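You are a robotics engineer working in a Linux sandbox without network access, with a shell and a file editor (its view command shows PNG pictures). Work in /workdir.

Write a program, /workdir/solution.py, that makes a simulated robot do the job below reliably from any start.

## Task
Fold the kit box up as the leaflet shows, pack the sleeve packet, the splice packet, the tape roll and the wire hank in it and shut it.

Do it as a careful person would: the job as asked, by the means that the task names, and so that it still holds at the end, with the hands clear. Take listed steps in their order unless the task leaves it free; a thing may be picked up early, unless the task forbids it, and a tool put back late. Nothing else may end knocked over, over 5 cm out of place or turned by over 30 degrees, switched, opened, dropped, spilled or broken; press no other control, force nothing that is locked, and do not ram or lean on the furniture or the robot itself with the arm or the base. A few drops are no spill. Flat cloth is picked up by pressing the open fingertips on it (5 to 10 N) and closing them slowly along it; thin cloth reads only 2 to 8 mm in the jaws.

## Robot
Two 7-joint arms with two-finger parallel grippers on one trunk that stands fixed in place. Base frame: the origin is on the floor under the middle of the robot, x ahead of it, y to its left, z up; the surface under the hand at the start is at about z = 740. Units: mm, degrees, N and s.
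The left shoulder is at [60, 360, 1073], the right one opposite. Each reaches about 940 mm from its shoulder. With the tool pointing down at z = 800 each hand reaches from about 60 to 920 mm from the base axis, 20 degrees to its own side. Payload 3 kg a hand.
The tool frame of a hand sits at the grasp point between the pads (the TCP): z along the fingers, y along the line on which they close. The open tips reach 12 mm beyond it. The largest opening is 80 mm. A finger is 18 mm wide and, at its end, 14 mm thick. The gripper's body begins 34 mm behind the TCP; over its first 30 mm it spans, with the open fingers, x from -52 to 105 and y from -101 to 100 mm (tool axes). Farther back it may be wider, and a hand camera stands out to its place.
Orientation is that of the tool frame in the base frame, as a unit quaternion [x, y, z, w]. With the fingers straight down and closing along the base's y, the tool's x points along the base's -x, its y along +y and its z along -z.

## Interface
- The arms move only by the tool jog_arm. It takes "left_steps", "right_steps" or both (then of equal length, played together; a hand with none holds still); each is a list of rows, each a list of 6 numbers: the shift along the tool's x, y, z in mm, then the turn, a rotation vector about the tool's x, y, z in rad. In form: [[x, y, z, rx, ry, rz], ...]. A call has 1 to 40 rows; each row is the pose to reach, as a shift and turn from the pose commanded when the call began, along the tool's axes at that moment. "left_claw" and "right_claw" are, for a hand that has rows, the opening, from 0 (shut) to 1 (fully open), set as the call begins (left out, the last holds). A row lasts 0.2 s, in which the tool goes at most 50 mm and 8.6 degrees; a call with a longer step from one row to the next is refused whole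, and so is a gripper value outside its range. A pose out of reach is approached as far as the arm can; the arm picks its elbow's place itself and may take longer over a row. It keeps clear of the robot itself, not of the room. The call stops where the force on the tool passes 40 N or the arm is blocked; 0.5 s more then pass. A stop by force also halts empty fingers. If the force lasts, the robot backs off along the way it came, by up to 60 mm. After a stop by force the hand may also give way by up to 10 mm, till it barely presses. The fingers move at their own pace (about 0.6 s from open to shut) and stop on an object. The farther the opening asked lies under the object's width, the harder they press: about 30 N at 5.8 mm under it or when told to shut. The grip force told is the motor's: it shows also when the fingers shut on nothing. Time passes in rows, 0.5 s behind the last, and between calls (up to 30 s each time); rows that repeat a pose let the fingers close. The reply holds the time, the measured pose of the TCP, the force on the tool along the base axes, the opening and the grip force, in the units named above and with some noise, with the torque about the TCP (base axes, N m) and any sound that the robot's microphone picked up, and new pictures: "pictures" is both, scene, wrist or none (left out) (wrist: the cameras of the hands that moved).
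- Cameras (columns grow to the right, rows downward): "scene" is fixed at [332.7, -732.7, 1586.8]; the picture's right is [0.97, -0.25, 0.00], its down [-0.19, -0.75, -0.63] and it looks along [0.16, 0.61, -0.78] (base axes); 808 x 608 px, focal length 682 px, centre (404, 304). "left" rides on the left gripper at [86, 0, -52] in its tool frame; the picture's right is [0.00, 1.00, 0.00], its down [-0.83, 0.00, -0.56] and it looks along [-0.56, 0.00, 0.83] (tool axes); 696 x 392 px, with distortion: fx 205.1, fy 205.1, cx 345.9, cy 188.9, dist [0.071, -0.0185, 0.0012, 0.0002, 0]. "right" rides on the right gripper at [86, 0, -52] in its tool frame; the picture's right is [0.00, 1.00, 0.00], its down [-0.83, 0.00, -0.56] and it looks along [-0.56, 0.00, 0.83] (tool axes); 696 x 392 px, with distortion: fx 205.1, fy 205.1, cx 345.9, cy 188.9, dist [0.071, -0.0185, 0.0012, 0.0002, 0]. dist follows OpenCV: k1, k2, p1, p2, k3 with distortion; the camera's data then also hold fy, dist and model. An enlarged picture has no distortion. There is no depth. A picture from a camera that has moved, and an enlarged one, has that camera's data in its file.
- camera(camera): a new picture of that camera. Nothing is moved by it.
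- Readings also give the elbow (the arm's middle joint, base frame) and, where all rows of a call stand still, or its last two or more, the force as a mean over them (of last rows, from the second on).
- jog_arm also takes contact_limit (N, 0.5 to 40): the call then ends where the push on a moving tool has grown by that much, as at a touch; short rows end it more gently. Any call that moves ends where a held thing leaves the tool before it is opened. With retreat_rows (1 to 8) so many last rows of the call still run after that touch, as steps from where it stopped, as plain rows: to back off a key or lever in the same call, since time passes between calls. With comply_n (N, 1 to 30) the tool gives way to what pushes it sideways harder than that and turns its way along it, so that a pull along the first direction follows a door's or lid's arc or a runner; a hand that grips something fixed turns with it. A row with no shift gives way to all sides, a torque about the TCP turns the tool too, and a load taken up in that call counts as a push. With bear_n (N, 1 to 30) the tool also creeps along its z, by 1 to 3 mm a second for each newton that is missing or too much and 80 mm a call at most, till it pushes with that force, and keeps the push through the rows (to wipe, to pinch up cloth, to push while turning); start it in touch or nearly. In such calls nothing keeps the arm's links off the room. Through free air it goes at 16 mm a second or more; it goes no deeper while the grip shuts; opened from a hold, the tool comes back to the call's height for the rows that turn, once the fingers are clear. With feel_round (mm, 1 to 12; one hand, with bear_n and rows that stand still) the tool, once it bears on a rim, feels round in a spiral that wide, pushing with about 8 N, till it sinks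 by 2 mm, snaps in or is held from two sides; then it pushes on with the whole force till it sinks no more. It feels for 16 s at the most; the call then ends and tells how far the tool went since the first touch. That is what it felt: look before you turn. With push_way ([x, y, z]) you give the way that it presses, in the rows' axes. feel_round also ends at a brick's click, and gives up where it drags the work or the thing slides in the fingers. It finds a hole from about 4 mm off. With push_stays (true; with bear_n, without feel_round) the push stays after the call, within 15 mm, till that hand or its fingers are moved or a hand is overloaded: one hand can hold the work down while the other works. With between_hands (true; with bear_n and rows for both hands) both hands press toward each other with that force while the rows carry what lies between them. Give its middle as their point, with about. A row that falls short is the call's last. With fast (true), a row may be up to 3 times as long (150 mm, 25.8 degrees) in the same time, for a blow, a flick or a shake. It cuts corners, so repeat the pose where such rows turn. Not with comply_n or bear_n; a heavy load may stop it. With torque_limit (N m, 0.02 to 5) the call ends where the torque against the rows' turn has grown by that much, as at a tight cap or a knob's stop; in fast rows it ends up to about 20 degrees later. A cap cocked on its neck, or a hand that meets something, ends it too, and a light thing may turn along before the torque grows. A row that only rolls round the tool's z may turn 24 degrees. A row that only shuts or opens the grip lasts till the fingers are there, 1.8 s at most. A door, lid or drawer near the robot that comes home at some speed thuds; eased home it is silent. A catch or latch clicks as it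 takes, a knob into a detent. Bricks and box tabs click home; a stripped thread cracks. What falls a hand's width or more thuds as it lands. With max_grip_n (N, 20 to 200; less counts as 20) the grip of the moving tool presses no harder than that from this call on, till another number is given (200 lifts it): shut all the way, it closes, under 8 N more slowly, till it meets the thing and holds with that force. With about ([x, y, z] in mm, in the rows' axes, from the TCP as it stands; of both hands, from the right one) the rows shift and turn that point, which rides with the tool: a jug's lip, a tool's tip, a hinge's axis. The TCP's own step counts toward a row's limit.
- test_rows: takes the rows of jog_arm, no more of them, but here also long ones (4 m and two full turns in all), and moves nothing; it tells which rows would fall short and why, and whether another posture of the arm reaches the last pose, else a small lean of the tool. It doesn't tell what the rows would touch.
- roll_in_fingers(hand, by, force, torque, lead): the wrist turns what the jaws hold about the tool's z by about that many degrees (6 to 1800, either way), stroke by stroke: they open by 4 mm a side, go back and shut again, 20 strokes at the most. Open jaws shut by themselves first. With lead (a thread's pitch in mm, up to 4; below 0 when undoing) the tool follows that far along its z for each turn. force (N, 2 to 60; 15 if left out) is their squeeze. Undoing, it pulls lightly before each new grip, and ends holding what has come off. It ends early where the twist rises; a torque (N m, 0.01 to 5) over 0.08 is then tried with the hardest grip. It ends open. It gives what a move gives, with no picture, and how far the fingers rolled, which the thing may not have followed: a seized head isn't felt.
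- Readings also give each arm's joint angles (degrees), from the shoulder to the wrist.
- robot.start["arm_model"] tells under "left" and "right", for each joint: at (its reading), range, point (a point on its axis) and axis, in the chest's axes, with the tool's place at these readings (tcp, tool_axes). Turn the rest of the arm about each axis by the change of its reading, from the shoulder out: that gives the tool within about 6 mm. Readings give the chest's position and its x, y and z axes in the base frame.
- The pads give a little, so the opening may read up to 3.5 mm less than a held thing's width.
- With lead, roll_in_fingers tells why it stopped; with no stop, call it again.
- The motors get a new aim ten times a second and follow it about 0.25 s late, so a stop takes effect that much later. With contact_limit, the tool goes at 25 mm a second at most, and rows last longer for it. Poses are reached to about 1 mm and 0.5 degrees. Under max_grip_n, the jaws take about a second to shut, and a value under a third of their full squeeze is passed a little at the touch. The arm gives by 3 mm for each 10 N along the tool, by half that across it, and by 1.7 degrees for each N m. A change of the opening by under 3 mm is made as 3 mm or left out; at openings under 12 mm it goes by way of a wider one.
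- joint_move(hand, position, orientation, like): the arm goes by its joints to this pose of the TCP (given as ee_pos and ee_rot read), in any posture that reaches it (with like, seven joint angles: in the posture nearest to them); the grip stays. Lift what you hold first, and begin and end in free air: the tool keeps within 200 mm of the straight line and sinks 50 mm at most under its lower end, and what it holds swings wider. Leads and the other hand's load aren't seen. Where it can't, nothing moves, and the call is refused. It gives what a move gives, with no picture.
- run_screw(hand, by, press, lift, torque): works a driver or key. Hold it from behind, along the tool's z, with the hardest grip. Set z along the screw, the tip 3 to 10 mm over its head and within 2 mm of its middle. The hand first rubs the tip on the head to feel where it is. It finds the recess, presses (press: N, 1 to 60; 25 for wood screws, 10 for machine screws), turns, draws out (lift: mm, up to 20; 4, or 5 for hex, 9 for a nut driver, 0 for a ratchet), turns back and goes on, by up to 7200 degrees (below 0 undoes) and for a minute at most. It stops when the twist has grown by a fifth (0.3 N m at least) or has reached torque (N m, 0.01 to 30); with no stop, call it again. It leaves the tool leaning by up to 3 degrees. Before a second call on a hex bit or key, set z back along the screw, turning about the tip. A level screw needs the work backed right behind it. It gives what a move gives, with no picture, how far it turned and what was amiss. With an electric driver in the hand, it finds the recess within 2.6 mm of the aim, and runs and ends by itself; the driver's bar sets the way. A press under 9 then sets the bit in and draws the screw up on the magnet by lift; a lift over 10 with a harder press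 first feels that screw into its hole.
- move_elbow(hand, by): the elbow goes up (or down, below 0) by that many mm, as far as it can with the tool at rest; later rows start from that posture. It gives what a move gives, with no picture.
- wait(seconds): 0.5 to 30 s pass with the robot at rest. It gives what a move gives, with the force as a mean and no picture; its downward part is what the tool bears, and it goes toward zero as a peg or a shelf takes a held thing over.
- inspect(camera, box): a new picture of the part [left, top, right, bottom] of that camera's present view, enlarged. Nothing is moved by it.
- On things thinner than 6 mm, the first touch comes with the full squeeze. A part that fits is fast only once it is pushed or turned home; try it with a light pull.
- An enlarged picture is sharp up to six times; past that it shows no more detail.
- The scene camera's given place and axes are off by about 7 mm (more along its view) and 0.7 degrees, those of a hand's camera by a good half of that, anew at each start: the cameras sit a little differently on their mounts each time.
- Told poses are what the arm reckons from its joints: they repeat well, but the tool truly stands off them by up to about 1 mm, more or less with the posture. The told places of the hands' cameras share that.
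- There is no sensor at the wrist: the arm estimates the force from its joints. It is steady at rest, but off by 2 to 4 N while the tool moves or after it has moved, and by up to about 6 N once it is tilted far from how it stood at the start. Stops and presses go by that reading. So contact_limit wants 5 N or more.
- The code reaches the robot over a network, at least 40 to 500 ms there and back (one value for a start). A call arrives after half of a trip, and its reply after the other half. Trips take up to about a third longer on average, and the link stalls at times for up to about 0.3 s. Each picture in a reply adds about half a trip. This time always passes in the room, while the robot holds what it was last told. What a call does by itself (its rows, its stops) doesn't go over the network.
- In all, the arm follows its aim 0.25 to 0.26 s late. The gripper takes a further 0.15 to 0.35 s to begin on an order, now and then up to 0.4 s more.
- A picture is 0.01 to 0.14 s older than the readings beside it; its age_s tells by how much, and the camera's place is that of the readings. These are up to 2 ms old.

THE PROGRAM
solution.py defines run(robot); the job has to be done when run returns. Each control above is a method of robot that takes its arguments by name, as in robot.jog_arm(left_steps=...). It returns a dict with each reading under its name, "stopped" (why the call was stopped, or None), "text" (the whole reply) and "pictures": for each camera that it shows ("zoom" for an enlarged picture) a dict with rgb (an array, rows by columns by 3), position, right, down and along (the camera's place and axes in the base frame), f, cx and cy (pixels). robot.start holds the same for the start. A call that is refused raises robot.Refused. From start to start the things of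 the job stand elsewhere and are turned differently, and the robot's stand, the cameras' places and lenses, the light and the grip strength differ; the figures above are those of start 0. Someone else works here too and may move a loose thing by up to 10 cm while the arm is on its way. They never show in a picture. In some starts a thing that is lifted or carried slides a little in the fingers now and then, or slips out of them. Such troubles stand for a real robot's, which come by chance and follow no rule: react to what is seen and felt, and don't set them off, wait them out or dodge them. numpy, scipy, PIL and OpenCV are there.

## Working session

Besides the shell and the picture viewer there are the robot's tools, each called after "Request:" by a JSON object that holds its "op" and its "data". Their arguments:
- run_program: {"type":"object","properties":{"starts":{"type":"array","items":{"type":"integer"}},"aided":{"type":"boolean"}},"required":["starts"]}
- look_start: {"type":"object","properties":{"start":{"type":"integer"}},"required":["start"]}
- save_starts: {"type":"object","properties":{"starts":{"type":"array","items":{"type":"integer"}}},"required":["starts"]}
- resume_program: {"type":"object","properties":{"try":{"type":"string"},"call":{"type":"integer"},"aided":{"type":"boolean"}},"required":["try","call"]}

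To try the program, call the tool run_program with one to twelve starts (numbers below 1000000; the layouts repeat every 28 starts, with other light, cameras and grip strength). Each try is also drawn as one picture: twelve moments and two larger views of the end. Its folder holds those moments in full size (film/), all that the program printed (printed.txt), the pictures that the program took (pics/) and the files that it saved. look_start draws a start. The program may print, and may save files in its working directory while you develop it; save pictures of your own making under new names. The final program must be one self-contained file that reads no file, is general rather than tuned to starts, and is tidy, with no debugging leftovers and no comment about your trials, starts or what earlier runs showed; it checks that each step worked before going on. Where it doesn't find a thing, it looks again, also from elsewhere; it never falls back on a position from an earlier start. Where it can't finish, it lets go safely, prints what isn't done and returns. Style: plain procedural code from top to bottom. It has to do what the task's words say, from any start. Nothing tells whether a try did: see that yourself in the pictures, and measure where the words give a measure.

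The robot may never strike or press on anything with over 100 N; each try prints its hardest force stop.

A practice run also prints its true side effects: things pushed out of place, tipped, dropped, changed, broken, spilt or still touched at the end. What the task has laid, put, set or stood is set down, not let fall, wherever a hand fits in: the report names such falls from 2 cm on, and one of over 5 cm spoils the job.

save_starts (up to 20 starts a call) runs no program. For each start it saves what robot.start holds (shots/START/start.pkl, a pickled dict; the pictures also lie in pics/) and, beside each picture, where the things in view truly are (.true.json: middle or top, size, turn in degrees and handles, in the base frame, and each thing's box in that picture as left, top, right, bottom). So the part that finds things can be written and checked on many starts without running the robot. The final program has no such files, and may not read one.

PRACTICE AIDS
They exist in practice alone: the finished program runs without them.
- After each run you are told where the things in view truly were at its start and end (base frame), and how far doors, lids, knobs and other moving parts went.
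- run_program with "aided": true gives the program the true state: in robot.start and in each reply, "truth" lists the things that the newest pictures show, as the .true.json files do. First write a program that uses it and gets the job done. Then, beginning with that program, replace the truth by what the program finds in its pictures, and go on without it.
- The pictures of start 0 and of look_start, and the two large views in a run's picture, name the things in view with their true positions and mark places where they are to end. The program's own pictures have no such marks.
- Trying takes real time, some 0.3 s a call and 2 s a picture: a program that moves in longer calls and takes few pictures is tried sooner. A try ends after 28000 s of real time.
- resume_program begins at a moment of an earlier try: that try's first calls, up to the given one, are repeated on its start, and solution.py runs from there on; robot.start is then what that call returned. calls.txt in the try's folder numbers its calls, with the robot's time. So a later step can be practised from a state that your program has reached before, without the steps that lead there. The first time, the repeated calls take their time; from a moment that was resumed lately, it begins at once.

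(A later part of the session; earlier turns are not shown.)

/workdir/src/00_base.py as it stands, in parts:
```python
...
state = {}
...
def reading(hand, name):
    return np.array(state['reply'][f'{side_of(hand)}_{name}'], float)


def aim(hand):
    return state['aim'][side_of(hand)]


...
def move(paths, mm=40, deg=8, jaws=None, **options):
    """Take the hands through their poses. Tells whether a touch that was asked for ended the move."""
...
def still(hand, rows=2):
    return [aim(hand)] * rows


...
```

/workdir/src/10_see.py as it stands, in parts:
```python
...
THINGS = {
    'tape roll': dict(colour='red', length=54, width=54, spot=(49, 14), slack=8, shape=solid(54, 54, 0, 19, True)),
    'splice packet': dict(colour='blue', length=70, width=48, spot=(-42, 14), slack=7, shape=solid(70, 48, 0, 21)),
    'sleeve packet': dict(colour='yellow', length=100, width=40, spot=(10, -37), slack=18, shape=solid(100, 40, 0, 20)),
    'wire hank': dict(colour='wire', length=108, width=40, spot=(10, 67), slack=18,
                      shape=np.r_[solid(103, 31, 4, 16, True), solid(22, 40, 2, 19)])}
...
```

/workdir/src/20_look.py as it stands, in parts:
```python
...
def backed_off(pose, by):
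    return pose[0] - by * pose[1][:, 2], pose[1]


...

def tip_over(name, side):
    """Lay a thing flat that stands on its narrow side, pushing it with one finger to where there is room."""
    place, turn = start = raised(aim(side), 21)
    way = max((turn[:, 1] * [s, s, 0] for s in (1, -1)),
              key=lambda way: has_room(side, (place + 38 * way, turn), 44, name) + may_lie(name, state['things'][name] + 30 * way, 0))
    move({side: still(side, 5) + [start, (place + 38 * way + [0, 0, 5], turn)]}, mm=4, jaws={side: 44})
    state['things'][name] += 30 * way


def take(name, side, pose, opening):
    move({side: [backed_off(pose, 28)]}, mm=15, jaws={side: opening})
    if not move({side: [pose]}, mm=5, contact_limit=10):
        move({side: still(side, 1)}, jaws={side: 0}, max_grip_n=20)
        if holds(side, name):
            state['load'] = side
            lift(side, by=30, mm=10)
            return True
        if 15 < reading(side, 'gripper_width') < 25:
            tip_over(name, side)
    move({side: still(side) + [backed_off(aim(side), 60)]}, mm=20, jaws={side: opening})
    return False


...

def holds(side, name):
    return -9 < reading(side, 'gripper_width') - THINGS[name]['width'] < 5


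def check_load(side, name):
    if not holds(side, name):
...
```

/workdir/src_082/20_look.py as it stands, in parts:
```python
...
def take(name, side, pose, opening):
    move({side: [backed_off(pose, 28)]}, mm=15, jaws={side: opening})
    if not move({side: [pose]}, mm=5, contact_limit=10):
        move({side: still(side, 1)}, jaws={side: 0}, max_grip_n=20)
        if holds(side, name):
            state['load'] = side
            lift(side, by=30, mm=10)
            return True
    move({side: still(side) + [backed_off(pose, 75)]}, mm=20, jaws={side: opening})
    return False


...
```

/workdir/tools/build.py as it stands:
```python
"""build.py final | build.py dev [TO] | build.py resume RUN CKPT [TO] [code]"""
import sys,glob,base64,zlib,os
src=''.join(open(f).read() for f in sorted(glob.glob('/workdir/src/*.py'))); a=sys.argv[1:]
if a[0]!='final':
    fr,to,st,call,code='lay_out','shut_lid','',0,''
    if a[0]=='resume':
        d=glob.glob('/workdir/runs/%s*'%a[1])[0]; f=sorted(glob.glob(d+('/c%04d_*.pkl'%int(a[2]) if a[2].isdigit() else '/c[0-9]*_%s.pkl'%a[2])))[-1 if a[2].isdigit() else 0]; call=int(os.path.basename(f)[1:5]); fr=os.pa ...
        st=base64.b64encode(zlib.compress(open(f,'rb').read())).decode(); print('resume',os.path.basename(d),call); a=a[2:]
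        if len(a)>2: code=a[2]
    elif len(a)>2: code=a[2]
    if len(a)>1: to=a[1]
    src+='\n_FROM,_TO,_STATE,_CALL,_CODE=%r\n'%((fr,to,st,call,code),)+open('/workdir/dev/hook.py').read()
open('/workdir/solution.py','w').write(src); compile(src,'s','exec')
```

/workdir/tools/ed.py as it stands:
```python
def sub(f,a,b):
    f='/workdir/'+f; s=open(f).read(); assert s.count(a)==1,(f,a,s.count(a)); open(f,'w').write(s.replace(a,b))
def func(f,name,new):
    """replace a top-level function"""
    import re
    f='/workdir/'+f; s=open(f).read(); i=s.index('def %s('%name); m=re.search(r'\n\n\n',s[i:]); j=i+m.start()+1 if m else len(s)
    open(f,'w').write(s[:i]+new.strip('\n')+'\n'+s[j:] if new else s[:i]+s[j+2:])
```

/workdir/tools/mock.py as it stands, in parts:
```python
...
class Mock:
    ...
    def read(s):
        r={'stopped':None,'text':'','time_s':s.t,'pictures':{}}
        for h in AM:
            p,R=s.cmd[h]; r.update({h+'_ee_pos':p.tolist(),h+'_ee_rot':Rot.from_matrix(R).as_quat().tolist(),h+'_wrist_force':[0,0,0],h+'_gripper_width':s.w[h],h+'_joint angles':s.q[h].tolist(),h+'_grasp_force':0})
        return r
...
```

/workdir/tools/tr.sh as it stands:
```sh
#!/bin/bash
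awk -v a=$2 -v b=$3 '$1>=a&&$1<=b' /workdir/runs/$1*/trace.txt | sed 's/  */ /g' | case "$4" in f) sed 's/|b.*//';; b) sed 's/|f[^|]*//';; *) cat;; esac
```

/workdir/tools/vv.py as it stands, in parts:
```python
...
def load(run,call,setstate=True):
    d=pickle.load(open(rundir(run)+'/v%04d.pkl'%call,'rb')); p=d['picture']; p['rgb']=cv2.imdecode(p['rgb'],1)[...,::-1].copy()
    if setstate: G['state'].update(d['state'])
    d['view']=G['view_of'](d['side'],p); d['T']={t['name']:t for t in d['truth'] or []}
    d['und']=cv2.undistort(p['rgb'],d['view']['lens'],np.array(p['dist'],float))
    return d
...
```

```bash
cd /workdir; head -24 runs/084_start212/log.txt | cut -c1-190; bash tools/tr.sh 084_start212 515 545 b | cut -c1-110; python - <<'E'
import pickle,glob
last=None
for f in sorted(glob.glob('runs/084_start212/v*.pkl')):
    c=int(f[-8:-4])
    for x in pickle.load(open(f,'rb'))['truth'] or []:
        if x['name']=='wire hank':
            cur=(x['centre'],x['yaw'],x.get('tilt'))
            if cur!=last: print(c,cur)
            last=cur
E
```

```text
507 1035 look  n268 1.2% Ls=89 Lf=90 Rf=90 Rb=86 F=90 T=90 I=89 L=-1 Lw=90 Rw=89 Fl=58 d[1 0 1]
507 1035 find_thing  wire hank MISS d[1 0 1]
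517 1053 find_thing  wire hank [425 501 68] err[0 0 2] Rs=89 Lb=89 d[1 0 1]
517 1053 choose_grasp wire hank left [425 501 68] [0, 0, 0, 0, 0, 0] d[1 0 1]
520 1061 find_thing  wire hank [424 499 248] err[1 2 2] d[1 0 1]
525 1074 tip_over wire hank left  d[1 0 1]
526 1076 choose_grasp wire hank left [396 510 68] [0, 0, 0, 0, 0, 0] d[1 0 1]
528 1077 find_thing  wire hank [401 508 67] err[0 2 2] d[1 0 1]
533 1091 tip_over wire hank left  d[1 0 1]
534 1093 choose_grasp wire hank left [428 496 67] [0, 0, 0, 0, 0, 0] d[1 0 1]
536 1094 find_thing  wire hank [425 497 245] err[0 2 2] d[1 0 1]
541 1107 tip_over wire hank left  d[1 0 1]
542 1110 choose_grasp wire hank left [398 510 65] [0, 0, 0, 0, 0, 0] d[1 0 1]
544 1111 find_thing  wire hank [401 509 243] err[1 2 2] d[1 0 1]
549 1124 tip_over wire hank left  d[1 0 1]
550 1127 choose_grasp wire hank left [428 495 63] [0, 0, 0, 0, 0, 0] d[1 0 1]
552 1128 find_thing  wire hank [424 498 241] err[1 2 2] d[1 0 1]
557 1142 tip_over wire hank left  d[1 0 1]
558 1144 choose_grasp wire hank left [398 512 61] [0, 0, 0, 0, 0, 0] d[1 0 1]
560 1145 find_thing  wire hank [402 511 59] err[1 2 2] d[1 0 1]
565 1159 tip_over wire hank left  d[1 0 1]
566 1161 choose_grasp wire hank left [428 495 59] [0, 0, 0, 0, 0, 0] d[1 0 1]
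568 1163 find_thing  wire hank [424 498 237] err[1 1 2] d[1 0 1]
573 1176 tip_over wire hank left  d[1 0 1]
515 1053 overview d[1 0 1] |b [80.8 537.7 319.9] F[-3 -2 0] w79.4
518 1060 travel d[1 0 1] |b [-54.6 579.7 83.4] F[0 -1 0] w79.4
519 1061 look_closely d[1 0 1] |b [-54.6 579.6 83.5] F[0 -1 0] w79.4
521 1062 look_closely d[1 0 1] |b [-54.6 579.6 83.5] F[0 -1 0] w79.4
522 1064 take d[1 0 1] |b [-55.0 577.0 37.1] F[-1 -1 2] w73.5
523 1066 take d[1 0 1] |b [-55.3 576.8 9.1] F[0 -1 3] w73.5
524 1069 take d[1 0 1] |b [-55.3 576.8 9.3] F[0 -1 3] w19.9
525 1074 tip_over d[1 0 1] |b [-90.3 591.6 36.1] F[2 -3 0] w44.1
526 1076 take d[1 0 1] |b [-90.6 591.3 95.8] F[-1 1 -2] w73.9
527 1077 look_closely d[1 0 1] |b [-82.8 588.9 84.4] F[-1 0 0] w80.0
529 1079 look_closely d[1 0 1] |b [-82.7 588.9 84.5] F[-1 0 0] w80.0
530 1080 take d[1 0 1] |b [-78.9 586.1 37.1] F[1 -2 1] w73.9
531 1082 take d[1 0 1] |b [-78.8 586.1 8.7] F[0 0 1] w73.9
532 1086 take d[1 0 1] |b [-78.9 586.2 8.8] F[0 0 1] w19.9
533 1091 tip_over d[1 0 1] |b [-44.2 570.7 35.4] F[-2 -1 -1] w44.1
534 1093 take d[1 0 1] |b [-44.3 570.9 95.0] F[0 -2 -1] w73.9
535 1094 look_closely d[1 0 1] |b [-51.5 573.9 84.3] F[0 -2 1] w80.0
537 1096 look_closely d[1 0 1] |b [-51.4 573.9 84.3] F[0 -2 1] w80.0
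538 1097 take d[1 0 1] |b [-55.3 576.8 36.3] F[0 -3 2] w73.9
539 1099 take d[1 0 1] |b [-54.6 576.0 8.6] F[0 -1 2] w73.9
540 1102 take d[1 0 1] |b [-54.6 576.0 8.7] F[0 -1 2] w19.9
541 1107 tip_over d[1 0 1] |b [-89.8 593.1 34.8] F[1 -1 0] w44.1
542 1110 take d[1 0 1] |b [-89.0 593.2 94.6] F[-1 -1 -1] w73.9
543 1111 look_closely d[1 0 1] |b [-81.6 589.1 83.4] F[0 0 1] w80.0
545 1113 look_closely d[1 0 1] |b [-81.6 589.1 83.5] F[0 0 1] w80.0
506 ([425.0, 501.0, 760.0], 70.0, 90)
528 ([401.0, 510.0, 760.0], 69.0, 90)
536 ([425.0, 499.0, 760.0], 67.0, 90)
544 ([402.0, 511.0, 760.0], 65.0, 90)
552 ([425.0, 500.0, 760.0], 63.0, 90)
560 ([403.0, 513.0, 760.0], 61.0, 90)
568 ([425.0, 499.0, 760.0], 59.0, 90)
576 ([404.0, 514.0, 760.0], 57.0, 90)
584 ([426.0, 499.0, 760.0], 55.0, 90)
592 ([405.0, 514.0, 760.0], 53.0, 90)
600 ([426.0, 497.0, 760.0], 51.0, 90)
615 ([406.0, 514.0, 760.0], 49.0, 90)
637 ([427.0, 496.0, 760.0], 48.0, 90)
645 ([409.0, 515.0, 760.0], 46.0, 90)
653 ([427.0, 496.0, 760.0], 44.0, 90)
661 ([409.0, 515.0, 760.0], 42.0, 90)
669 ([426.0, 495.0, 760.0], 40.0, 90)
677 ([410.0, 516.0, 760.0], 39.0, 90)
685 ([426.0, 494.0, 760.0], 37.0, 90)
693 ([412.0, 515.0, 760.0], 35.0, 90)
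701 ([427.0, 494.0, 760.0], 33.0, 90)
709 ([415.0, 515.0, 760.0], 31.0, 90)
724 ([402.0, 537.0, 760.0], 30.0, 90)
746 ([415.0, 514.0, 760.0], 28.0, 90)
754 ([404.0, 536.0, 760.0], 26.0, 90)
762 ([415.0, 512.0, 760.0], 25.0, 90)
770 ([405.0, 535.0, 760.0], 23.0, 90)
778 ([415.0, 510.0, 760.0], 21.0, 90)
786 ([407.0, 534.0, 760.0], 19.0, 90)
794 ([399.0, 558.0, 760.0], 18.0, 90)
802 ([407.0, 533.0, 760.0], 16.0, 90)
810 ([401.0, 557.0, 760.0], 15.0, 90)
818 ([396.0, 582.0, 760.0], 13.0, 90)
833 ([402.0, 555.0, 760.0], 12.0, 90)
855 ([397.0, 579.0, 760.0], 10.0, 90)
863 ([393.0, 603.0, 760.0], 9.0, 90)
871 ([396.0, 577.0, 760.0], 7.0, 90)
879 ([394.0, 601.0, 760.0], 6.0, 90)
887 ([392.0, 626.0, 760.0], 4.0, 90)
895 ([391.0, 651.0, 760.0], 3.0, 90)
903 ([391.0, 623.0, 760.0], 2.0, 90)
911 ([391.0, 649.0, 760.0], 1.0, 90)
919 ([391.0, 622.0, 760.0], -1.0, 90)
927 ([391.0, 646.0, 760.0], -1.0, 90)
942 ([390.0, 620.0, 760.0], -3.0, 90)
964 ([392.0, 646.0, 760.0], -5.0, 90)
972 ([395.0, 671.0, 760.0], -6.0, 90)
980 ([399.0, 696.0, 760.0], -8.0, 90)
988 ([403.0, 717.0, 760.0], -10.0, 90)
1000 ([383.0, 1169.0, 10.0], -76.0, 180)
```

```bash
cd /workdir; cd tools && python - <<'E'
from ed import *
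import re
s=open('/workdir/src/20_look.py').read()
a=s.index('def tip_over'); b=s.index('def take(')
open('/workdir/src/20_look.py','w').write(s[:a]+s[b:])
sub('src/20_look.py','''        if 15 < reading(side, 'gripper_width') < 25:
            tip_over(name, side)
    move({side: still(side) + [backed_off(aim(side), 60)]}, mm=20, jaws={side: opening})''','''    move({side: still(side) + [backed_off(pose, 75)]}, mm=20, jaws={side: opening})''')
func('src/20_look.py','holds','''def holds(side, name):
    """Whether the jaws stand as wide as the thing is, or as thick if it has landed on its narrow side."""
    opening = reading(side, 'gripper_width')
    return -9 < opening - THINGS[name]['width'] < 5 or name in state['fallen'] and 15 < opening < 25
''')
E
cd ..; python tools/build.py resume 083_start212 503 pack "state['fallen'].add('wire hank'); pack(); shut_lid()"
```

```text
resume 083_start212 503
```

Request:
{"op": "resume_program", "data": {"try": "083_start212", "call": 503, "aided": true}}

```text
start 212: the program ran to its end; ended at 1091 s after 31 calls; force stops 0; side effects: none; picture: runs/085_start212/film.png
truly, at the start (base frame, mm): kit box middle [515.0, 94.0, 741.0], turned 12.0 degrees; sleeve packet middle [411.0, -319.0, 750.0], turned 10.0 degrees; kit box inside top [515.0, 96.0, 743.0], turned 12.0 degrees; splice packet middle [628.0, -355.0, 750.0], turned 29.0 degrees; tape roll middle [636.0, 483.0, 749.0], turned 86.0 degrees; wire hank middle [401.0, 576.0, 750.0], turned 78.0 degrees; kit box inner wall middle [554.0, -84.0, 741.0], turned to -0.0 degrees (shut 90.0, open 0.0); kit box wall top middle [548.0, -55.0, 741.0], turned to -0.0 degrees (shut 90.0, open 0.0); kit box front wall middle [541.0, -26.0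, 741.0], turned to -0.0 degrees (shut 90.0, open 0.0); kit box left front ear middle [426.0, -51.0, 741.0], turned to -0.0 degrees (shut 90.0, open 0.0); kit box right front ear middle [657.0, 0.0, 741.0], turned to -0.0 degrees (shut 90.0, open 0.0); leaflet middle [797.0, -26.0, 873.0], turned -99.0 degrees; kit box back wall middle [489.0, 215.0, 741.0], turned to -0.0 degrees (shut 90.0, open 0.0); kit box lid middle [463.0, 330.0, 741.0], turned to 0.0 degrees (shut 90.0, open 0.0); kit box right back ear middle [604.0, 239.0, 741.0], turned to 0.0 degrees (shut 90.0, open 0.0); kit box right lid wing middle [568.0, 357.0, 741.0], turned to 0.0 degrees (shut 90.0, open 0.0)
truly, at the end (base frame, mm): kit box middle [486.0, -78.0, 741.0], turned 1.0 degrees; sleeve packet middle [494.0, -115.0, 753.0], turned 1.0 degrees; kit box inside top [486.0, -76.0, 743.0], turned 1.0 degrees; splice packet middle [440.0, -64.0, 753.0], turned 0.0 degrees; tape roll middle [533.0, -64.0, 752.0], turned 87.0 degrees; wire hank middle [498.0, -11.0, 763.0], turned 1.0 degrees; kit box wall top middle [487.0, -172.0, 795.0], turned to 90.3 degrees (shut 90.0, open 0.0); kit box front wall middle [487.0, -175.0, 768.0], turned to 89.5 degrees (shut 90.0, open 0.0); kit box inner wall middle [487.0, -168.0, 768.0], turned to 88.9 degrees (shut 90.0, open 0.0); kit box left front ear middle [424.0, -172.0, 768.0], turned to 89.6 degrees (shut 90.0, open 0.0); kit box right front ear middle [549.0, -171.0, 768.0], turned to 89.6 degrees (shut 90.0, open 0.0); kit box lid middle [483.0, 163.0, 742.0], turned to -1.2 degrees (shut 90.0, open 0.0); kit box left lid wing middle [396.0, 166.0, 763.0], turned to 89.7 degrees (shut 90.0, open 0.0); kit box back wall middle [485.0,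 45.0, 742.0], turned to 0.9 degrees (shut 90.0, open 0.0); kit box right lid wing middle [571.0, 168.0, 763.0], turned to 89.4 degrees (shut 90.0, open 0.0); kit box left back ear middle [422.0, 15.0, 768.0], turned to 89.1 degrees (shut 90.0, open 0.0)
truly, parts that move: kit box inner wall turns from 90 (shut) to 0 (open) degrees: -0 at the start, -0 to 88.9 on the way, 88.9 at the end; kit box wall top turns from 90 (shut) to 0 (open) degrees: -0 at the start, -0 to 90.3 on the way, 90.3 at the end; kit box front wall turns from 90 (shut) to 0 (open) degrees: -0 at the start, -0 to 89.5 on the way, 89.5 at the end; kit box left front ear turns from 90 (shut) to 0 (open) degrees: -0 at the start, -0 to 89.6 on the way, 89.6 at the end; kit box right front ear turns from 90 (shut) to 0 (open) degrees: -0 at the start, -0 to 89.6 on the way, 89.6 at the end; kit box back wall turns from 90 (shut) to 0 (open) degrees: -0 at the start, -0 to 0.9 on the way, 0.9 at the end; kit box lid turns from 90 (shut) to 0 (open) degrees: 0 at the start, -1.2 to 0 on the way, -1.2 at the end; kit box right back ear turns from 90 (shut) to 0 (open) degrees: 0 at the start, 0 to 86.4 on the way, 86.4 at the end
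```

```bash
cd /workdir && cat runs/085_start212/log.txt | cut -c1-120; cp -r src src_085; python tools/build.py dev
```

```text
507 1035 look  n265 1.3% Ls=89 Rs=89 Lf=90 Rf=90 Lb=89 Rb=86 F=90 T=90 I=89 L=-1 Lw=90 Rw=89 Fl=58 d[1 0 1]
507 1035 find_thing  wire hank MISS d[1 0 1]
517 1053 find_thing  wire hank [425 500 68] err[0 1 2] d[1 0 1]
517 1053 choose_grasp wire hank left [425 500 68] [0, 0, 0, 0, 0, 0] d[1 0 1]
520 1061 find_thing  wire hank [424 499 248] err[1 2 2] d[1 0 1]
525 1070 pick wire hank  d[1 0 1]
527 1075 off_centre left wire hank -16 d[1 0 1]
531 1087 pack_thing wire hank 0  d[1 0 1]
534 1091 look  n266 1.4% d[1 0 0]
534 1091 pack  d[1 0 0]
```

Request:
{"op": "run_program", "data": {"starts": [209,224,225,226,227,242,247,249], "aided": true}}

```text
start 209: the program ran to its end; ended at 1279 s after 583 calls; force stops 0; side effects: none; picture: runs/086_start209/film.png
truly, at the start (base frame, mm): kit box middle [399.0, 79.0, 741.0], turned -27.0 degrees; sleeve packet middle [368.0, -346.0, 750.0], turned -99.0 degrees; kit box inside top [400.0, 80.0, 743.0], turned -27.0 degrees; splice packet middle [507.0, -308.0, 750.0], turned -86.0 degrees; tape roll middle [333.0, 365.0, 749.0], turned -73.0 degrees; wire hank middle [392.0, 541.0, 750.0], turned -33.0 degrees; kit box right front ear middle [447.0, -84.0, 741.0], turned to -0.0 degrees (shut 90.0, open 0.0); kit box lid flap middle [561.0, 394.0, 741.0], turned to 0.0 degrees (shut 90.0, open 0.0); kit box lid middle [509.0, 293.0, 741.0], turned to 0.0 degrees (shut 90.0, open 0.0); kit box right side middle [504.0, 25.0, 741.0], turned to 0.0 degrees (shut 90.0, open 0.0); kit box left lid wing middle [415.0, 346.0, 741.0], turned to 0.0 degrees (shut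 90.0, open 0.0); kit box right lid wing middle [607.0, 247.0, 741.0], turned to 0.0 degrees (shut 90.0, open 0.0); leaflet middle [769.0, 56.0, 873.0], turned -77.0 degrees; kit box back wall middle [455.0, 188.0, 741.0], turned to -0.0 degrees (shut 90.0, open 0.0); kit box front wall middle [342.0, -31.0, 741.0], turned to -0.0 degrees (shut 90.0, open 0.0); kit box wall top middle [329.0, -57.0, 741.0], turned to -0.0 degrees (shut 90.0, open 0.0)
truly, at the end (base frame, mm): kit box wall top middle [486.0, -162.0, 795.0], turned to 90.1 degrees (shut 90.0, open 0.0); kit box front wall middle [486.0, -166.0, 768.0], turned to 89.5 degrees (shut 90.0, open 0.0); kit box lid flap middle [485.0, -154.0, 771.0], turned to 86.9 degrees (shut 90.0, open 0.0); kit box inner wall middle [485.0, -158.0, 768.0], turned to 89.2 degrees (shut 90.0, open 0.0); kit box back wall middle [483.0, 29.0, 768.0], turned to 87.6 degrees (shut 90.0, open 0.0); kit box lid middle [484.0, -62.0, 794.0], turned to 92.9 degrees (shut 90.0, open 0.0); kit box left lid wing middle [397.0, -66.0, 773.0], turned to 89.1 degrees (shut 90.0, open 0.0); kit box right lid wing middle [571.0, -64.0, 773.0], turned to 89.5 degrees (shut 90.0, open 0.0); kit box left side middle [392.0, -70.0, 768.0], turned to 89.4 degrees (shut 90.0, open 0.0); kit box right side middle [576.0, -67.0, 768.0], turned to 89.4 degrees (shut 90.0, open 0.0); leaflet middle [775.0, 49.0, 873.0], turned -78.0 degrees; parts bin middle [825.0, -425.0, 777.0], turned -88.0 degrees
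truly, parts that move: kit box right front ear turns from 90 (shut) to 0 (open) degrees: -0 at the start, -4.2 to 149.3 on the way, 89.6 at the end; kit box lid flap turns from 90 (shut) to 0 (open) degrees: 0 at the start, -13.3 to 100.1 on the way, 86.9 at the end; kit box lid turns from 90 (shut) to 0 (open) degrees: 0 at the start, -2.6 to 92.9 on the way, 92.9 at the end; kit box right side turns from 90 (shut) to 0 (open) degrees: 0 at the start, -0.1 to 137.4 on the way, 89.4 at the end; kit box left lid wing turns from 90 (shut) to 0 (open) degrees: 0 at the start, 0 to 153.1 on the way, 89.1 at the end; kit box right lid wing turns from 90 (shut) to 0 (open) degrees: 0 at the start, -0.4 to 154.2 on the way, 89.5 at the end; kit box back wall turns from 90 (shut) to 0 (open) degrees: -0 at the start, -1 to 90.3 on the way, 87.6 at the end; kit box front wall turns from 90 (shut) to 0 (open) degrees: -0 at the start, -4.5 to 92.1 on the way, 89.5 at the end
The kit box is folded, packed and shut.

start 224: the program ran to its end; ended at 1117 s after 567 calls; force stops 0; side effects: none; picture: runs/086_start224/film.png
truly, at the start (base frame, mm): kit box middle [554.0, 7.0, 741.0], turned 12.0 degrees; sleeve packet middle [474.0, -281.0, 750.0], turned 118.0 degrees; kit box inside top [554.0, 9.0, 743.0], turned 12.0 degrees; splice packet middle [446.0, -434.0, 750.0], turned -93.0 degrees; tape roll middle [427.0, 431.0, 749.0], turned 97.0 degrees; wire hank middle [442.0, 550.0, 750.0], turned -9.0 degrees; kit box inner wall middle [591.0, -171.0, 741.0], turned to -0.0 degrees (shut 90.0, open 0.0); kit box wall top middle [585.0, -143.0, 741.0], turned to -0.0 degrees (shut 90.0, open 0.0); kit box front wall middle [579.0,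 -113.0, 741.0], turned to -0.0 degrees (shut 90.0, open 0.0); kit box left front ear middle [463.0, -136.0, 741.0], turned to -0.0 degrees (shut 90.0, open 0.0); kit box right lid wing middle [611.0, 269.0, 741.0], turned to 0.0 degrees (shut 90.0, open 0.0); kit box lid middle [506.0, 244.0, 741.0], turned to 0.0 degrees (shut 90.0, open 0.0); kit box right back ear middle [645.0, 151.0, 741.0], turned to 0.0 degrees (shut 90.0, open 0.0); kit box right front ear middle [694.0, -89.0, 741.0], turned to -0.0 degrees (shut 90.0, open 0.0); kit box lid flap middle [483.0, 355.0, 741.0], turned to 0.0 degrees (shut 90.0, open 0.0); kit box left side middle [438.0, -16.0, 741.0], turned to 0.0 degrees (shut 90.0, open 0.0)
truly, at the end (base frame, mm): kit box wall top middle [527.0, -170.0, 795.0], turned to 90.3 degrees (shut 90.0, open 0.0); kit box front wall middle [527.0, -173.0, 768.0], turned to 89.5 degrees (shut 90.0, open 0.0); kit box lid flap middle [527.0, -161.0, 771.0], turned to 86.9 degrees (shut 90.0, open 0.0); kit box inner wall middle [527.0, -166.0, 768.0], turned to 88.9 degrees (shut 90.0, open 0.0); kit box back wall middle [524.0, 21.0, 768.0], turned to 87.6 degrees (shut 90.0, open 0.0); kit box lid middle [525.0, -69.0, 794.0], turned to 92.9 degrees (shut 90.0, open 0.0); kit box right lid wing middle [613.0, -71.0, 773.0], turned to 88.8 degrees (shut 90.0, open 0.0); kit box left lid wing middle [438.0, -74.0, 773.0], turned to 89.0 degrees (shut 90.0, open 0.0); kit box right side middle [617.0, -75.0, 768.0], turned to 89.4 degrees (shut 90.0, open 0.0); kit box left side middle [434.0, -78.0, 768.0], turned to 89.4 degrees (shut 90.0, open 0.0); leaflet middle [842.0, -48.0, 873.0], turned -82.0 degrees
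truly, parts that move: kit box inner wall turns from 90 (shut) to 0 (open) degrees: -0 at the start, -0 to 108.3 on the way, 88.9 at the end; kit box wall top turns from 90 (shut) to 0 (open) degrees: -0 at the start, -0 to 96.5 on the way, 90.3 at the end; kit box front wall turns from 90 (shut) to 0 (open) degrees: -0 at the start, -3.6 to 92.4 on the way, 89.5 at the end; kit box left front ear turns from 90 (shut) to 0 (open) degrees: -0 at the start, -11.7 to 150.5 on the way, 89.6 at the end; kit box right lid wing turns from 90 (shut) to 0 (open) degrees: 0 at the start, -0.1 to 153 on the way, 88.8 at the end; kit box lid turns from 90 (shut) to 0 (open) degrees: 0 at the start, -4.1 to 92.9 on the way, 92.9 at the end; kit box right back ear turns from 90 (shut) to 0 (open) degrees: 0 at the start, -3.7 to 147.6 on the way, 89.5 at the end; kit box right front ear turns from 90 (shut) to 0 (open) degrees: -0 at the start, -3.6 to 148.6 on the way, 89.6 at the end
The kit box is folded, packed and shut.

start 225: the program ran to its end; ended at 1136 s after 552 calls; force stops 0; side effects: none; picture: runs/086_start225/film.png
truly, at the start (base frame, mm): kit box middle [559.0, 43.0, 741.0], turned 174.0 degrees; sleeve packet middle [747.0, -366.0, 750.0], turned 81.0 degrees; kit box inside top [559.0, 41.0, 743.0], turned 174.0 degrees; splice packet middle [531.0, -458.0, 750.0], turned -159.0 degrees; tape roll middle [604.0, 347.0, 749.0], turned -108.0 degrees; wire hank middle [592.0, 471.0, 750.0], turned 151.0 degrees; kit box inner wall middle [579.0, 224.0, 741.0], turned to -0.0 degrees (shut 90.0, open 0.0); kit box wall top middle [575.0, 195.0, 741.0], turned to -0.0 degrees (shut 90.0, open 0.0); kit box front wall middle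 [572.0, 165.0, 741.0], turned to -0.0 degrees (shut 90.0, open 0.0); kit box left front ear middle [690.0, 152.0, 741.0], turned to -0.0 degrees (shut 90.0, open 0.0); kit box right front ear middle [455.0, 177.0, 741.0], turned to -0.0 degrees (shut 90.0, open 0.0); kit box left lid wing middle [640.0, -212.0, 741.0], turned to 0.0 degrees (shut 90.0, open 0.0); kit box lid middle [533.0, -197.0, 741.0], turned to 0.0 degrees (shut 90.0, open 0.0); kit box left back ear middle [663.0, -92.0, 741.0], turned to 0.0 degrees (shut 90.0, open 0.0); kit box left side middle [677.0, 30.0, 741.0], turned to 0.0 degrees (shut 90.0, open 0.0); kit box lid flap middle [521.0, -310.0, 741.0], turned to 0.0 degrees (shut 90.0, open 0.0)
truly, at the end (base frame, mm): kit box wall top middle [531.0, 176.0, 795.0], turned to 90.4 degrees (shut 90.0, open 0.0); kit box front wall middle [531.0, 179.0, 768.0], turned to 89.5 degrees (shut 90.0, open 0.0); kit box lid flap middle [531.0, 168.0, 771.0], turned to 86.9 degrees (shut 90.0, open 0.0); kit box inner wall middle [531.0, 172.0, 768.0], turned to 88.9 degrees (shut 90.0, open 0.0); kit box back wall middle [532.0, -15.0, 768.0], turned to 87.6 degrees (shut 90.0, open 0.0); kit box right back ear middle [470.0, -11.0, 768.0], turned to 89.5 degrees (shut 90.0, open 0.0); kit box lid middle [532.0, 75.0, 794.0], turned to 92.8 degrees (shut 90.0, open 0.0); kit box right lid wing middle [444.0, 78.0, 773.0], turned to 88.3 degrees (shut 90.0, open 0.0); kit box left lid wing middle [619.0, 79.0, 773.0], turned to 88.8 degrees (shut 90.0, open 0.0); kit box right side middle [440.0, 82.0, 768.0], turned to 89.4 degrees (shut 90.0, open 0.0); kit box left side middle [624.0, 83.0, 768.0], turned to 89.3 degrees (shut 90.0, open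 0.0); leaflet middle [902.0, 18.0, 873.0], turned -84.0 degrees
truly, parts that move: kit box inner wall turns from 90 (shut) to 0 (open) degrees: -0 at the start, -0 to 108.9 on the way, 88.9 at the end; kit box wall top turns from 90 (shut) to 0 (open) degrees: -0 at the start, -0.1 to 96.8 on the way, 90.4 at the end; kit box front wall turns from 90 (shut) to 0 (open) degrees: -0 at the start, -3 to 92.4 on the way, 89.5 at the end; kit box left front ear turns from 90 (shut) to 0 (open) degrees: -0 at the start, -4.6 to 148.9 on the way, 89.6 at the end; kit box right front ear turns from 90 (shut) to 0 (open) degrees: -0 at the start, -11.8 to 151 on the way, 89.6 at the end; kit box left lid wing turns from 90 (shut) to 0 (open) degrees: 0 at the start, 0 to 153.5 on the way, 88.8 at the end; kit box lid turns from 90 (shut) to 0 (open) degrees: 0 at the start, -3.2 to 92.8 on the way, 92.8 at the end; kit box left back ear turns from 90 (shut) to 0 (open) degrees: 0 at the start, -4.7 to 148 on the way, 89.5 at the end
The kit box is folded, packed and shut.

start 226: the program ran to its end; ended at 1151 s after 560 calls; force stops 0; side effects: none; picture: runs/086_start226/film.png
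truly, at the start (base frame, mm): kit box middle [492.0, -59.0, 741.0], turned 17.0 degrees; sleeve packet middle [341.0, -433.0, 750.0], turned -43.0 degrees; kit box inside top [492.0, -57.0, 743.0], turned 17.0 degrees; splice packet middle [465.0, -353.0, 750.0], turned -142.0 degrees; tape roll middle [427.0, 401.0, 749.0], turned 16.0 degrees; wire hank middle [554.0, 435.0, 750.0], turned -95.0 degrees; kit box right lid wing middle [522.0, 207.0, 741.0], turned to 0.0 degrees (shut 90.0, open 0.0); kit box right back ear middle [568.0, 93.0, 741.0], turned to 0.0 degrees (shut 90.0, open 0.0); kit box front wall middle [529.0, -177.0, 741.0], turned to -0.0 degrees (shut 90.0, open 0.0); kit box wall top middle [538.0, -205.0, 741.0], turned to -0.0 degrees (shut 90.0, open 0.0); kit box inner wall middle [547.0, -233.0, 741.0], turned to -0.0 degrees (shut 90.0, open 0.0); kit box left front ear middle [416.0, -211.0, 741.0], turned to -0.0 degrees (shut 90.0, open 0.0); kit box lid middle [420.0, 171.0, 741.0], turned to 0.0 degrees (shut 90.0, open 0.0); kit box back wall middle [455.0, 59.0, 741.0], turned to -0.0 degrees (shut 90.0, open 0.0); kit box right front ear middle [642.0, -141.0, 741.0], turned to -0.0 degrees (shut 90.0, open 0.0); kit box left side middle [380.0, -94.0, 741.0], turned to 0.0 degrees (shut 90.0, open 0.0)
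truly, at the end (base frame, mm): kit box wall top middle [484.0, -168.0, 794.0], turned to 90.8 degrees (shut 90.0, open 0.0); kit box front wall middle [484.0, -171.0, 768.0], turned to 89.5 degrees (shut 90.0, open 0.0); kit box inner wall middle [484.0, -164.0, 768.0], turned to 88.4 degrees (shut 90.0, open 0.0); kit box lid flap middle [483.0, -160.0, 769.0], turned to 86.4 degrees (shut 90.0, open 0.0); kit box back wall middle [481.0, 23.0, 768.0], turned to 87.7 degrees (shut 90.0, open 0.0); kit box lid middle [482.0, -67.0, 793.0], turned to 93.3 degrees (shut 90.0, open 0.0); kit box right lid wing middle [570.0, -69.0, 772.0], turned to 88.2 degrees (shut 90.0, open 0.0); kit box left lid wing middle [394.0, -72.0, 772.0], turned to 88.3 degrees (shut 90.0, open 0.0); kit box right side middle [574.0, -73.0, 768.0], turned to 89.4 degrees (shut 90.0, open 0.0); kit box left side middle [390.0, -76.0, 768.0], turned to 89.4 degrees (shut 90.0, open 0.0); leaflet middle [768.0, -84.0, 873.0], turned -80.0 degrees
truly, parts that move: kit box right lid wing turns from 90 (shut) to 0 (open) degrees: 0 at the start, -0.2 to 151.8 on the way, 88.2 at the end; kit box right back ear turns from 90 (shut) to 0 (open) degrees: 0 at the start, -6.1 to 148.3 on the way, 89.5 at the end; kit box front wall turns from 90 (shut) to 0 (open) degrees: -0 at the start, -1.4 to 92 on the way, 89.5 at the end; kit box wall top turns from 90 (shut) to 0 (open) degrees: -0 at the start, -0.1 to 97.8 on the way, 90.8 at the end; kit box inner wall turns from 90 (shut) to 0 (open) degrees: -0 at the start, -0.8 to 108.6 on the way, 88.4 at the end; kit box left front ear turns from 90 (shut) to 0 (open) degrees: -0 at the start, -13.4 to 152.8 on the way, 89.6 at the end; kit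 box lid turns from 90 (shut) to 0 (open) degrees: 0 at the start, -2.2 to 93.3 on the way, 93.3 at the end; kit box back wall turns from 90 (shut) to 0 (open) degrees: -0 at the start, -1.7 to 89.7 on the way, 87.7 at the end
The kit box is folded, packed and shut.

start 227: the program ran to its end; ended at 1395 s after 596 calls; force stops 0; side effects: none; picture: runs/086_start227/film.png
truly, at the start (base frame, mm): kit box middle [616.0, -90.0, 741.0], turned 37.0 degrees; sleeve packet middle [592.0, -416.0, 750.0], turned -115.0 degrees; kit box inside top [615.0, -89.0, 743.0], turned 37.0 degrees; splice packet middle [831.0, -449.0, 750.0], turned 72.0 degrees; tape roll middle [788.0, 247.0, 749.0], turned 158.0 degrees; wire hank middle [468.0, 340.0, 750.0], turned -121.0 degrees; kit box left front ear middle [594.0, -259.0, 741.0], turned to -0.0 degrees (shut 90.0, open 0.0); kit box left side middle [521.0, -161.0, 741.0], turned to -0.0 degrees (shut 90.0, open 0.0); kit box right back ear middle [637.0, 79.0, 741.0], turned to 0.0 degrees (shut 90.0, open 0.0); kit box right lid wing middle [556.0, 171.0, 741.0], turned to 0.0 degrees (shut 90.0, open 0.0); kit box front wall middle [689.0, -189.0, 741.0], turned to -0.0 degrees (shut 90.0, open 0.0); kit box wall top middle [707.0, -213.0, 741.0], turned to 0.0 degrees (shut 90.0, open 0.0); kit box inner wall middle [725.0, -237.0, 741.0], turned to 0.0 degrees (shut 90.0, open 0.0); kit box left back ear middle [448.0, -62.0, 741.0], turned to 0.0 degrees (shut 90.0, open 0.0); kit box right side middle [711.0, -20.0, 741.0], turned to 0.0 degrees (shut 90.0, open 0.0); kit box back wall middle [542.0, 9.0, 741.0], turned to 0.0 degrees (shut 90.0, open 0.0)
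truly, at the end (base frame, mm): kit box wall top middle [558.0, -168.0, 794.0], turned to 90.7 degrees (shut 90.0, open 0.0); kit box front wall middle [558.0, -171.0, 768.0], turned to 89.5 degrees (shut 90.0, open 0.0); kit box lid flap middle [558.0, -160.0, 770.0], turned to 86.7 degrees (shut 90.0, open 0.0); kit box inner wall middle [558.0, -164.0, 768.0], turned to 88.6 degrees (shut 90.0, open 0.0); kit box back wall middle [554.0, 23.0, 768.0], turned to 87.6 degrees (shut 90.0, open 0.0); kit box lid middle [556.0, -67.0, 793.0], turned to 93.1 degrees (shut 90.0, open 0.0); kit box left lid wing middle [469.0, -72.0, 772.0], turned to 88.9 degrees (shut 90.0, open 0.0); kit box right side middle [648.0, -72.0, 768.0], turned to 89.4 degrees (shut 90.0, open 0.0); kit box left side middle [464.0, -76.0, 768.0], turned to 89.4 degrees (shut 90.0, open 0.0); leaflet middle [954.0, -149.0, 873.0], turned -84.0 degrees
truly, parts that move: kit box left front ear turns from 90 (shut) to 0 (open) degrees: -0 at the start, -11.2 to 151.8 on the way, 89.6 at the end; kit box left side turns from 90 (shut) to 0 (open) degrees: -0 at the start, -0 to 141.4 on the way, 89.4 at the end; kit box right back ear turns from 90 (shut) to 0 (open) degrees: 0 at the start, -3.3 to 147.9 on the way, 89.5 at the end; kit box right lid wing turns from 90 (shut) to 0 (open) degrees: 0 at the start, 0 to 150.4 on the way, 88.1 at the end; kit box front wall turns from 90 (shut) to 0 (open) degrees: -0 at the start, -2.3 to 92.5 on the way, 89.5 at the end; kit box wall top turns from 90 (shut) to 0 (open) degrees: 0 at the start, -0.1 to 96.6 on the way, 90.7 at the end; kit box inner wall turns from 90 (shut) to 0 (open) degrees: 0 at the start, 0 to 108.5 on the way, 88.6 at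 the end; kit box left back ear turns from 90 (shut) to 0 (open) degrees: 0 at the start, -11.4 to 152 on the way, 89.5 at the end
The kit box is folded, packed and shut.

start 242: the program ran to its end; ended at 1193 s after 571 calls; force stops 0; side effects: none; picture: runs/086_start242/film.png
truly, at the start (base frame, mm): kit box middle [486.0, -84.0, 741.0], turned 2.0 degrees; sleeve packet middle [384.0, -433.0, 750.0], turned 86.0 degrees; kit box inside top [486.0, -83.0, 743.0], turned 2.0 degrees; splice packet middle [675.0, -423.0, 750.0], turned -77.0 degrees; tape roll middle [556.0, 377.0, 749.0], turned 62.0 degrees; wire hank middle [334.0, 357.0, 750.0], turned 144.0 degrees; kit box inner wall middle [493.0, -267.0, 741.0], turned to -0.0 degrees (shut 90.0, open 0.0); kit box right front ear middle [608.0, -202.0, 741.0], turned to -0.0 degrees (shut 90.0, open 0.0); kit box wall top middle [492.0, -238.0, 741.0], turned to -0.0 degrees (shut 90.0, open 0.0); kit box front wall middle [490.0, -208.0, 741.0], turned to -0.0 degrees (shut 90.0, open 0.0); kit box right lid wing middle [584.0, 164.0, 741.0], turned to 0.0 degrees (shut 90.0, open 0.0); kit box lid flap middle [472.0, 270.0, 741.0], turned to 0.0 degrees (shut 90.0, open 0.0); kit box lid middle [476.0, 157.0, 741.0], turned to 0.0 degrees (shut 90.0, open 0.0); kit box right side middle [604.0, -80.0, 741.0], turned to 0.0 degrees (shut 90.0, open 0.0); kit box left front ear middle [372.0, -211.0, 741.0], turned to -0.0 degrees (shut 90.0, open 0.0); kit box right back ear middle [599.0, 42.0, 741.0], turned to 0.0 degrees (shut 90.0, open 0.0)
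truly, at the end (base frame, mm): kit box wall top middle [482.0, -166.0, 795.0], turned to 89.2 degrees (shut 90.0, open 0.0); kit box lid flap middle [482.0, -158.0, 772.0], turned to 87.1 degrees (shut 90.0, open 0.0); kit box front wall middle [482.0, -170.0, 768.0], turned to 89.5 degrees (shut 90.0, open 0.0); kit box inner wall middle [482.0, -163.0, 769.0], turned to 90.1 degrees (shut 90.0, open 0.0); kit box back wall middle [481.0, 25.0, 768.0], turned to 87.6 degrees (shut 90.0, open 0.0); kit box lid middle [482.0, -66.0, 794.0], turned to 92.6 degrees (shut 90.0, open 0.0); kit box right lid wing middle [569.0, -69.0, 773.0], turned to 88.8 degrees (shut 90.0, open 0.0); kit box left lid wing middle [394.0, -70.0, 773.0], turned to 88.6 degrees (shut 90.0, open 0.0); kit box right side middle [573.0, -72.0, 768.0], turned to 89.3 degrees (shut 90.0, open 0.0); kit box left side middle [390.0, -73.0, 768.0], turned to 89.3 degrees (shut 90.0, open 0.0); leaflet middle [774.0, -35.0, 873.0], turned -103.0 degrees
truly, parts that move: kit box inner wall turns from 90 (shut) to 0 (open) degrees: -0 at the start, -0 to 109.1 on the way, 90.1 at the end; kit box right front ear turns from 90 (shut) to 0 (open) degrees: -0 at the start, -2.9 to 148.7 on the way, 89.6 at the end; kit box wall top turns from 90 (shut) to 0 (open) degrees: -0 at the start, -0 to 92.3 on the way, 89.2 at the end; kit box front wall turns from 90 (shut) to 0 (open) degrees: -0 at the start, -3.5 to 92.2 on the way, 89.5 at the end; kit box right lid wing turns from 90 (shut) to 0 (open) degrees: 0 at the start, 0 to 153.4 on the way, 88.8 at the end; kit box lid flap turns from 90 (shut) to 0 (open) degrees: 0 at the start, -16.1 to 100.2 on the way, 87.1 at the end; kit box lid turns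 from 90 (shut) to 0 (open) degrees: 0 at the start, -1.6 to 92.6 on the way, 92.6 at the end; kit box right side turns from 90 (shut) to 0 (open) degrees: 0 at the start, -0.1 to 136.5 on the way, 89.3 at the end
The kit box is folded, packed and shut.

start 247: the program ran to its end; ended at 1484 s after 608 calls; force stops 0; side effects: none; picture: runs/086_start247/film.png
truly, at the start (base frame, mm): kit box middle [470.0, 61.0, 741.0], turned -28.0 degrees; sleeve packet middle [465.0, -250.0, 750.0], turned 45.0 degrees; kit box inside top [470.0, 63.0, 743.0], turned -28.0 degrees; splice packet middle [697.0, -274.0, 750.0], turned -164.0 degrees; tape roll middle [397.0, 446.0, 749.0], turned -84.0 degrees; wire hank middle [510.0, 474.0, 750.0], turned -25.0 degrees; kit box left lid wing middle [491.0, 328.0, 741.0], turned to 0.0 degrees (shut 90.0, open 0.0); kit box left back ear middle [424.0, 225.0, 741.0], turned to 0.0 degrees (shut 90.0, open 0.0); kit box lid middle [584.0, 274.0, 741.0], turned to 0.0 degrees (shut 90.0, open 0.0); kit box lid flap middle [638.0, 373.0, 741.0], turned to 0.0 degrees (shut 90.0, open 0.0); kit box back wall middle [528.0, 170.0, 741.0], turned to -0.0 degrees (shut 90.0, open 0.0); kit box right front ear middle [515.0, -103.0, 741.0], turned to -0.0 degrees (shut 90.0, open 0.0); kit box right lid wing middle [681.0, 226.0, 741.0], turned to 0.0 degrees (shut 90.0, open 0.0); kit box left side middle [366.0, 117.0, 741.0], turned to 0.0 degrees (shut 90.0, open 0.0); kit box right side middle [574.0, 5.0, 741.0], turned to 0.0 degrees (shut 90.0, open 0.0); leaflet middle [846.0, 37.0, 873.0], turned -98.0 degrees
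truly, at the end (base frame, mm): kit box wall top middle [522.0, -167.0, 794.0], turned to 91.2 degrees (shut 90.0, open 0.0); kit box front wall middle [522.0, -170.0, 768.0], turned to 89.5 degrees (shut 90.0, open 0.0); kit box inner wall middle [522.0, -163.0, 768.0], turned to 88.0 degrees (shut 90.0, open 0.0); kit box lid flap middle [521.0, -159.0, 769.0], turned to 86.3 degrees (shut 90.0, open 0.0); kit box back wall middle [518.0, 24.0, 768.0], turned to 87.7 degrees (shut 90.0, open 0.0); kit box lid middle [520.0, -66.0, 793.0], turned to 93.4 degrees (shut 90.0, open 0.0); kit box right lid wing middle [607.0, -68.0, 772.0], turned to 89.9 degrees (shut 90.0, open 0.0); kit box left lid wing middle [432.0, -71.0, 772.0], turned to 88.5 degrees (shut 90.0, open 0.0); kit box right side middle [612.0, -72.0, 768.0], turned to 89.5 degrees (shut 90.0, open 0.0); kit box left side middle [428.0, -75.0, 768.0], turned to 89.5 degrees (shut 90.0, open 0.0); leaflet middle [846.0, 37.0, 873.0], turned -98.0 degrees; parts bin middle [875.0, -375.0, 777.0], turned -88.0 degrees
truly, parts that move: kit box left lid wing turns from 90 (shut) to 0 (open) degrees: 0 at the start, 0 to 151.5 on the way, 88.5 at the end; kit box left back ear turns from 90 (shut) to 0 (open) degrees: 0 at the start, -9.6 to 151 on the way, 89.5 at the end; kit box lid turns from 90 (shut) to 0 (open) degrees: 0 at the start, -3.1 to 93.4 on the way, 93.4 at the end; kit box lid flap turns from 90 (shut) to 0 (open) degrees: 0 at the start, -14.6 to 100.2 on the way, 86.3 at the end; kit box back wall turns from 90 (shut) to 0 (open) degrees: -0 at the start, -0.9 to 89.8 on the way, 87.7 at the end; kit box right front ear turns from 90 (shut) to 0 (open) degrees: -0 at the start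, -3.5 to 148.5 on the way, 89.6 at the end; kit box right lid wing turns from 90 (shut) to 0 (open) degrees: 0 at the start, -0.3 to 154.3 on the way, 89.9 at the end; kit box left side turns from 90 (shut) to 0 (open) degrees: 0 at the start, 0 to 140.6 on the way, 89.5 at the end
The kit box is folded, packed and shut.

start 249: the program ran to its end; ended at 1284 s after 560 calls; force stops 0; side effects: none; picture: runs/086_start249/film.png
truly, at the start (base frame, mm): kit box middle [476.0, -2.0, 741.0], turned 5.0 degrees; sleeve packet middle [543.0, -301.0, 750.0], turned -64.0 degrees; kit box inside top [476.0, 0.0, 743.0], turned 5.0 degrees; splice packet middle [677.0, -384.0, 750.0], turned 132.0 degrees; tape roll middle [597.0, 404.0, 749.0], turned 5.0 degrees; wire hank middle [464.0, 443.0, 750.0], turned -168.0 degrees; kit box right front ear middle [605.0, -113.0, 741.0], turned to -0.0 degrees (shut 90.0, open 0.0); kit box inner wall middle [493.0, -184.0, 741.0], turned to 0.0 degrees (shut 90.0, open 0.0); kit box wall top middle [490.0, -154.0, 741.0], turned to -0.0 degrees (shut 90.0, open 0.0); kit box front wall middle [487.0, -125.0, 741.0], turned to -0.0 degrees (shut 90.0, open 0.0); kit box right lid wing middle [561.0, 252.0, 741.0], turned to 0.0 degrees (shut 90.0, open 0.0); kit box lid middle [454.0, 239.0, 741.0], turned to 0.0 degrees (shut 90.0, open 0.0); kit box right back ear middle [583.0, 131.0, 741.0], turned to 0.0 degrees (shut 90.0, open 0.0); kit box back wall middle [465.0, 121.0, 741.0], turned to -0.0 degrees (shut 90.0, open 0.0); kit box right side middle [594.0, 9.0, 741.0], turned to 0.0 degrees (shut 90.0, open 0.0); kit box left front ear middle [370.0, -135.0, 741.0], turned to -0.0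 degrees (shut 90.0, open 0.0)
truly, at the end (base frame, mm): kit box wall top middle [537.0, -167.0, 794.0], turned to 91.7 degrees (shut 90.0, open 0.0); kit box front wall middle [537.0, -170.0, 768.0], turned to 89.5 degrees (shut 90.0, open 0.0); kit box inner wall middle [537.0, -163.0, 768.0], turned to 87.5 degrees (shut 90.0, open 0.0); kit box lid flap middle [537.0, -159.0, 767.0], turned to 85.7 degrees (shut 90.0, open 0.0); kit box back wall middle [533.0, 24.0, 768.0], turned to 87.7 degrees (shut 90.0, open 0.0); kit box lid middle [535.0, -67.0, 792.0], turned to 94.1 degrees (shut 90.0, open 0.0); kit box right lid wing middle [623.0, -68.0, 771.0], turned to 88.2 degrees (shut 90.0, open 0.0); kit box right side middle [627.0, -72.0, 768.0], turned to 89.6 degrees (shut 90.0, open 0.0); kit box left lid wing middle [448.0, -71.0, 771.0], turned to 89.2 degrees (shut 90.0, open 0.0); kit box left side middle [444.0, -76.0, 768.0], turned to 89.6 degrees (shut 90.0, open 0.0); leaflet middle [841.0, 115.0, 873.0], turned -79.0 degrees
truly, parts that move: kit box right front ear turns from 90 (shut) to 0 (open) degrees: -0 at the start, -5 to 148.7 on the way, 89.6 at the end; kit box inner wall turns from 90 (shut) to 0 (open) degrees: 0 at the start, 0 to 108.3 on the way, 87.5 at the end; kit box wall top turns from 90 (shut) to 0 (open) degrees: -0 at the start, -0.1 to 97.8 on the way, 91.7 at the end; kit box front wall turns from 90 (shut) to 0 (open) degrees: -0 at the start, -2.7 to 92.2 on the way, 89.5 at the end; kit box right lid wing turns from 90 (shut) to 0 (open) degrees: 0 at the start, -0.1 to 151.5 on the way, 88.2 at the end; kit box lid turns from 90 (shut) to 0 (open) degrees: 0 at the start, -3.8 to 94.1 on the way, 94.1 at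 the end; kit box right back ear turns from 90 (shut) to 0 (open) degrees: 0 at the start, -5.2 to 148.1 on the way, 89.5 at the end; kit box back wall turns from 90 (shut) to 0 (open) degrees: -0 at the start, -0.7 to 90.4 on the way, 87.7 at the end
The kit box is folded, packed and shut.
```

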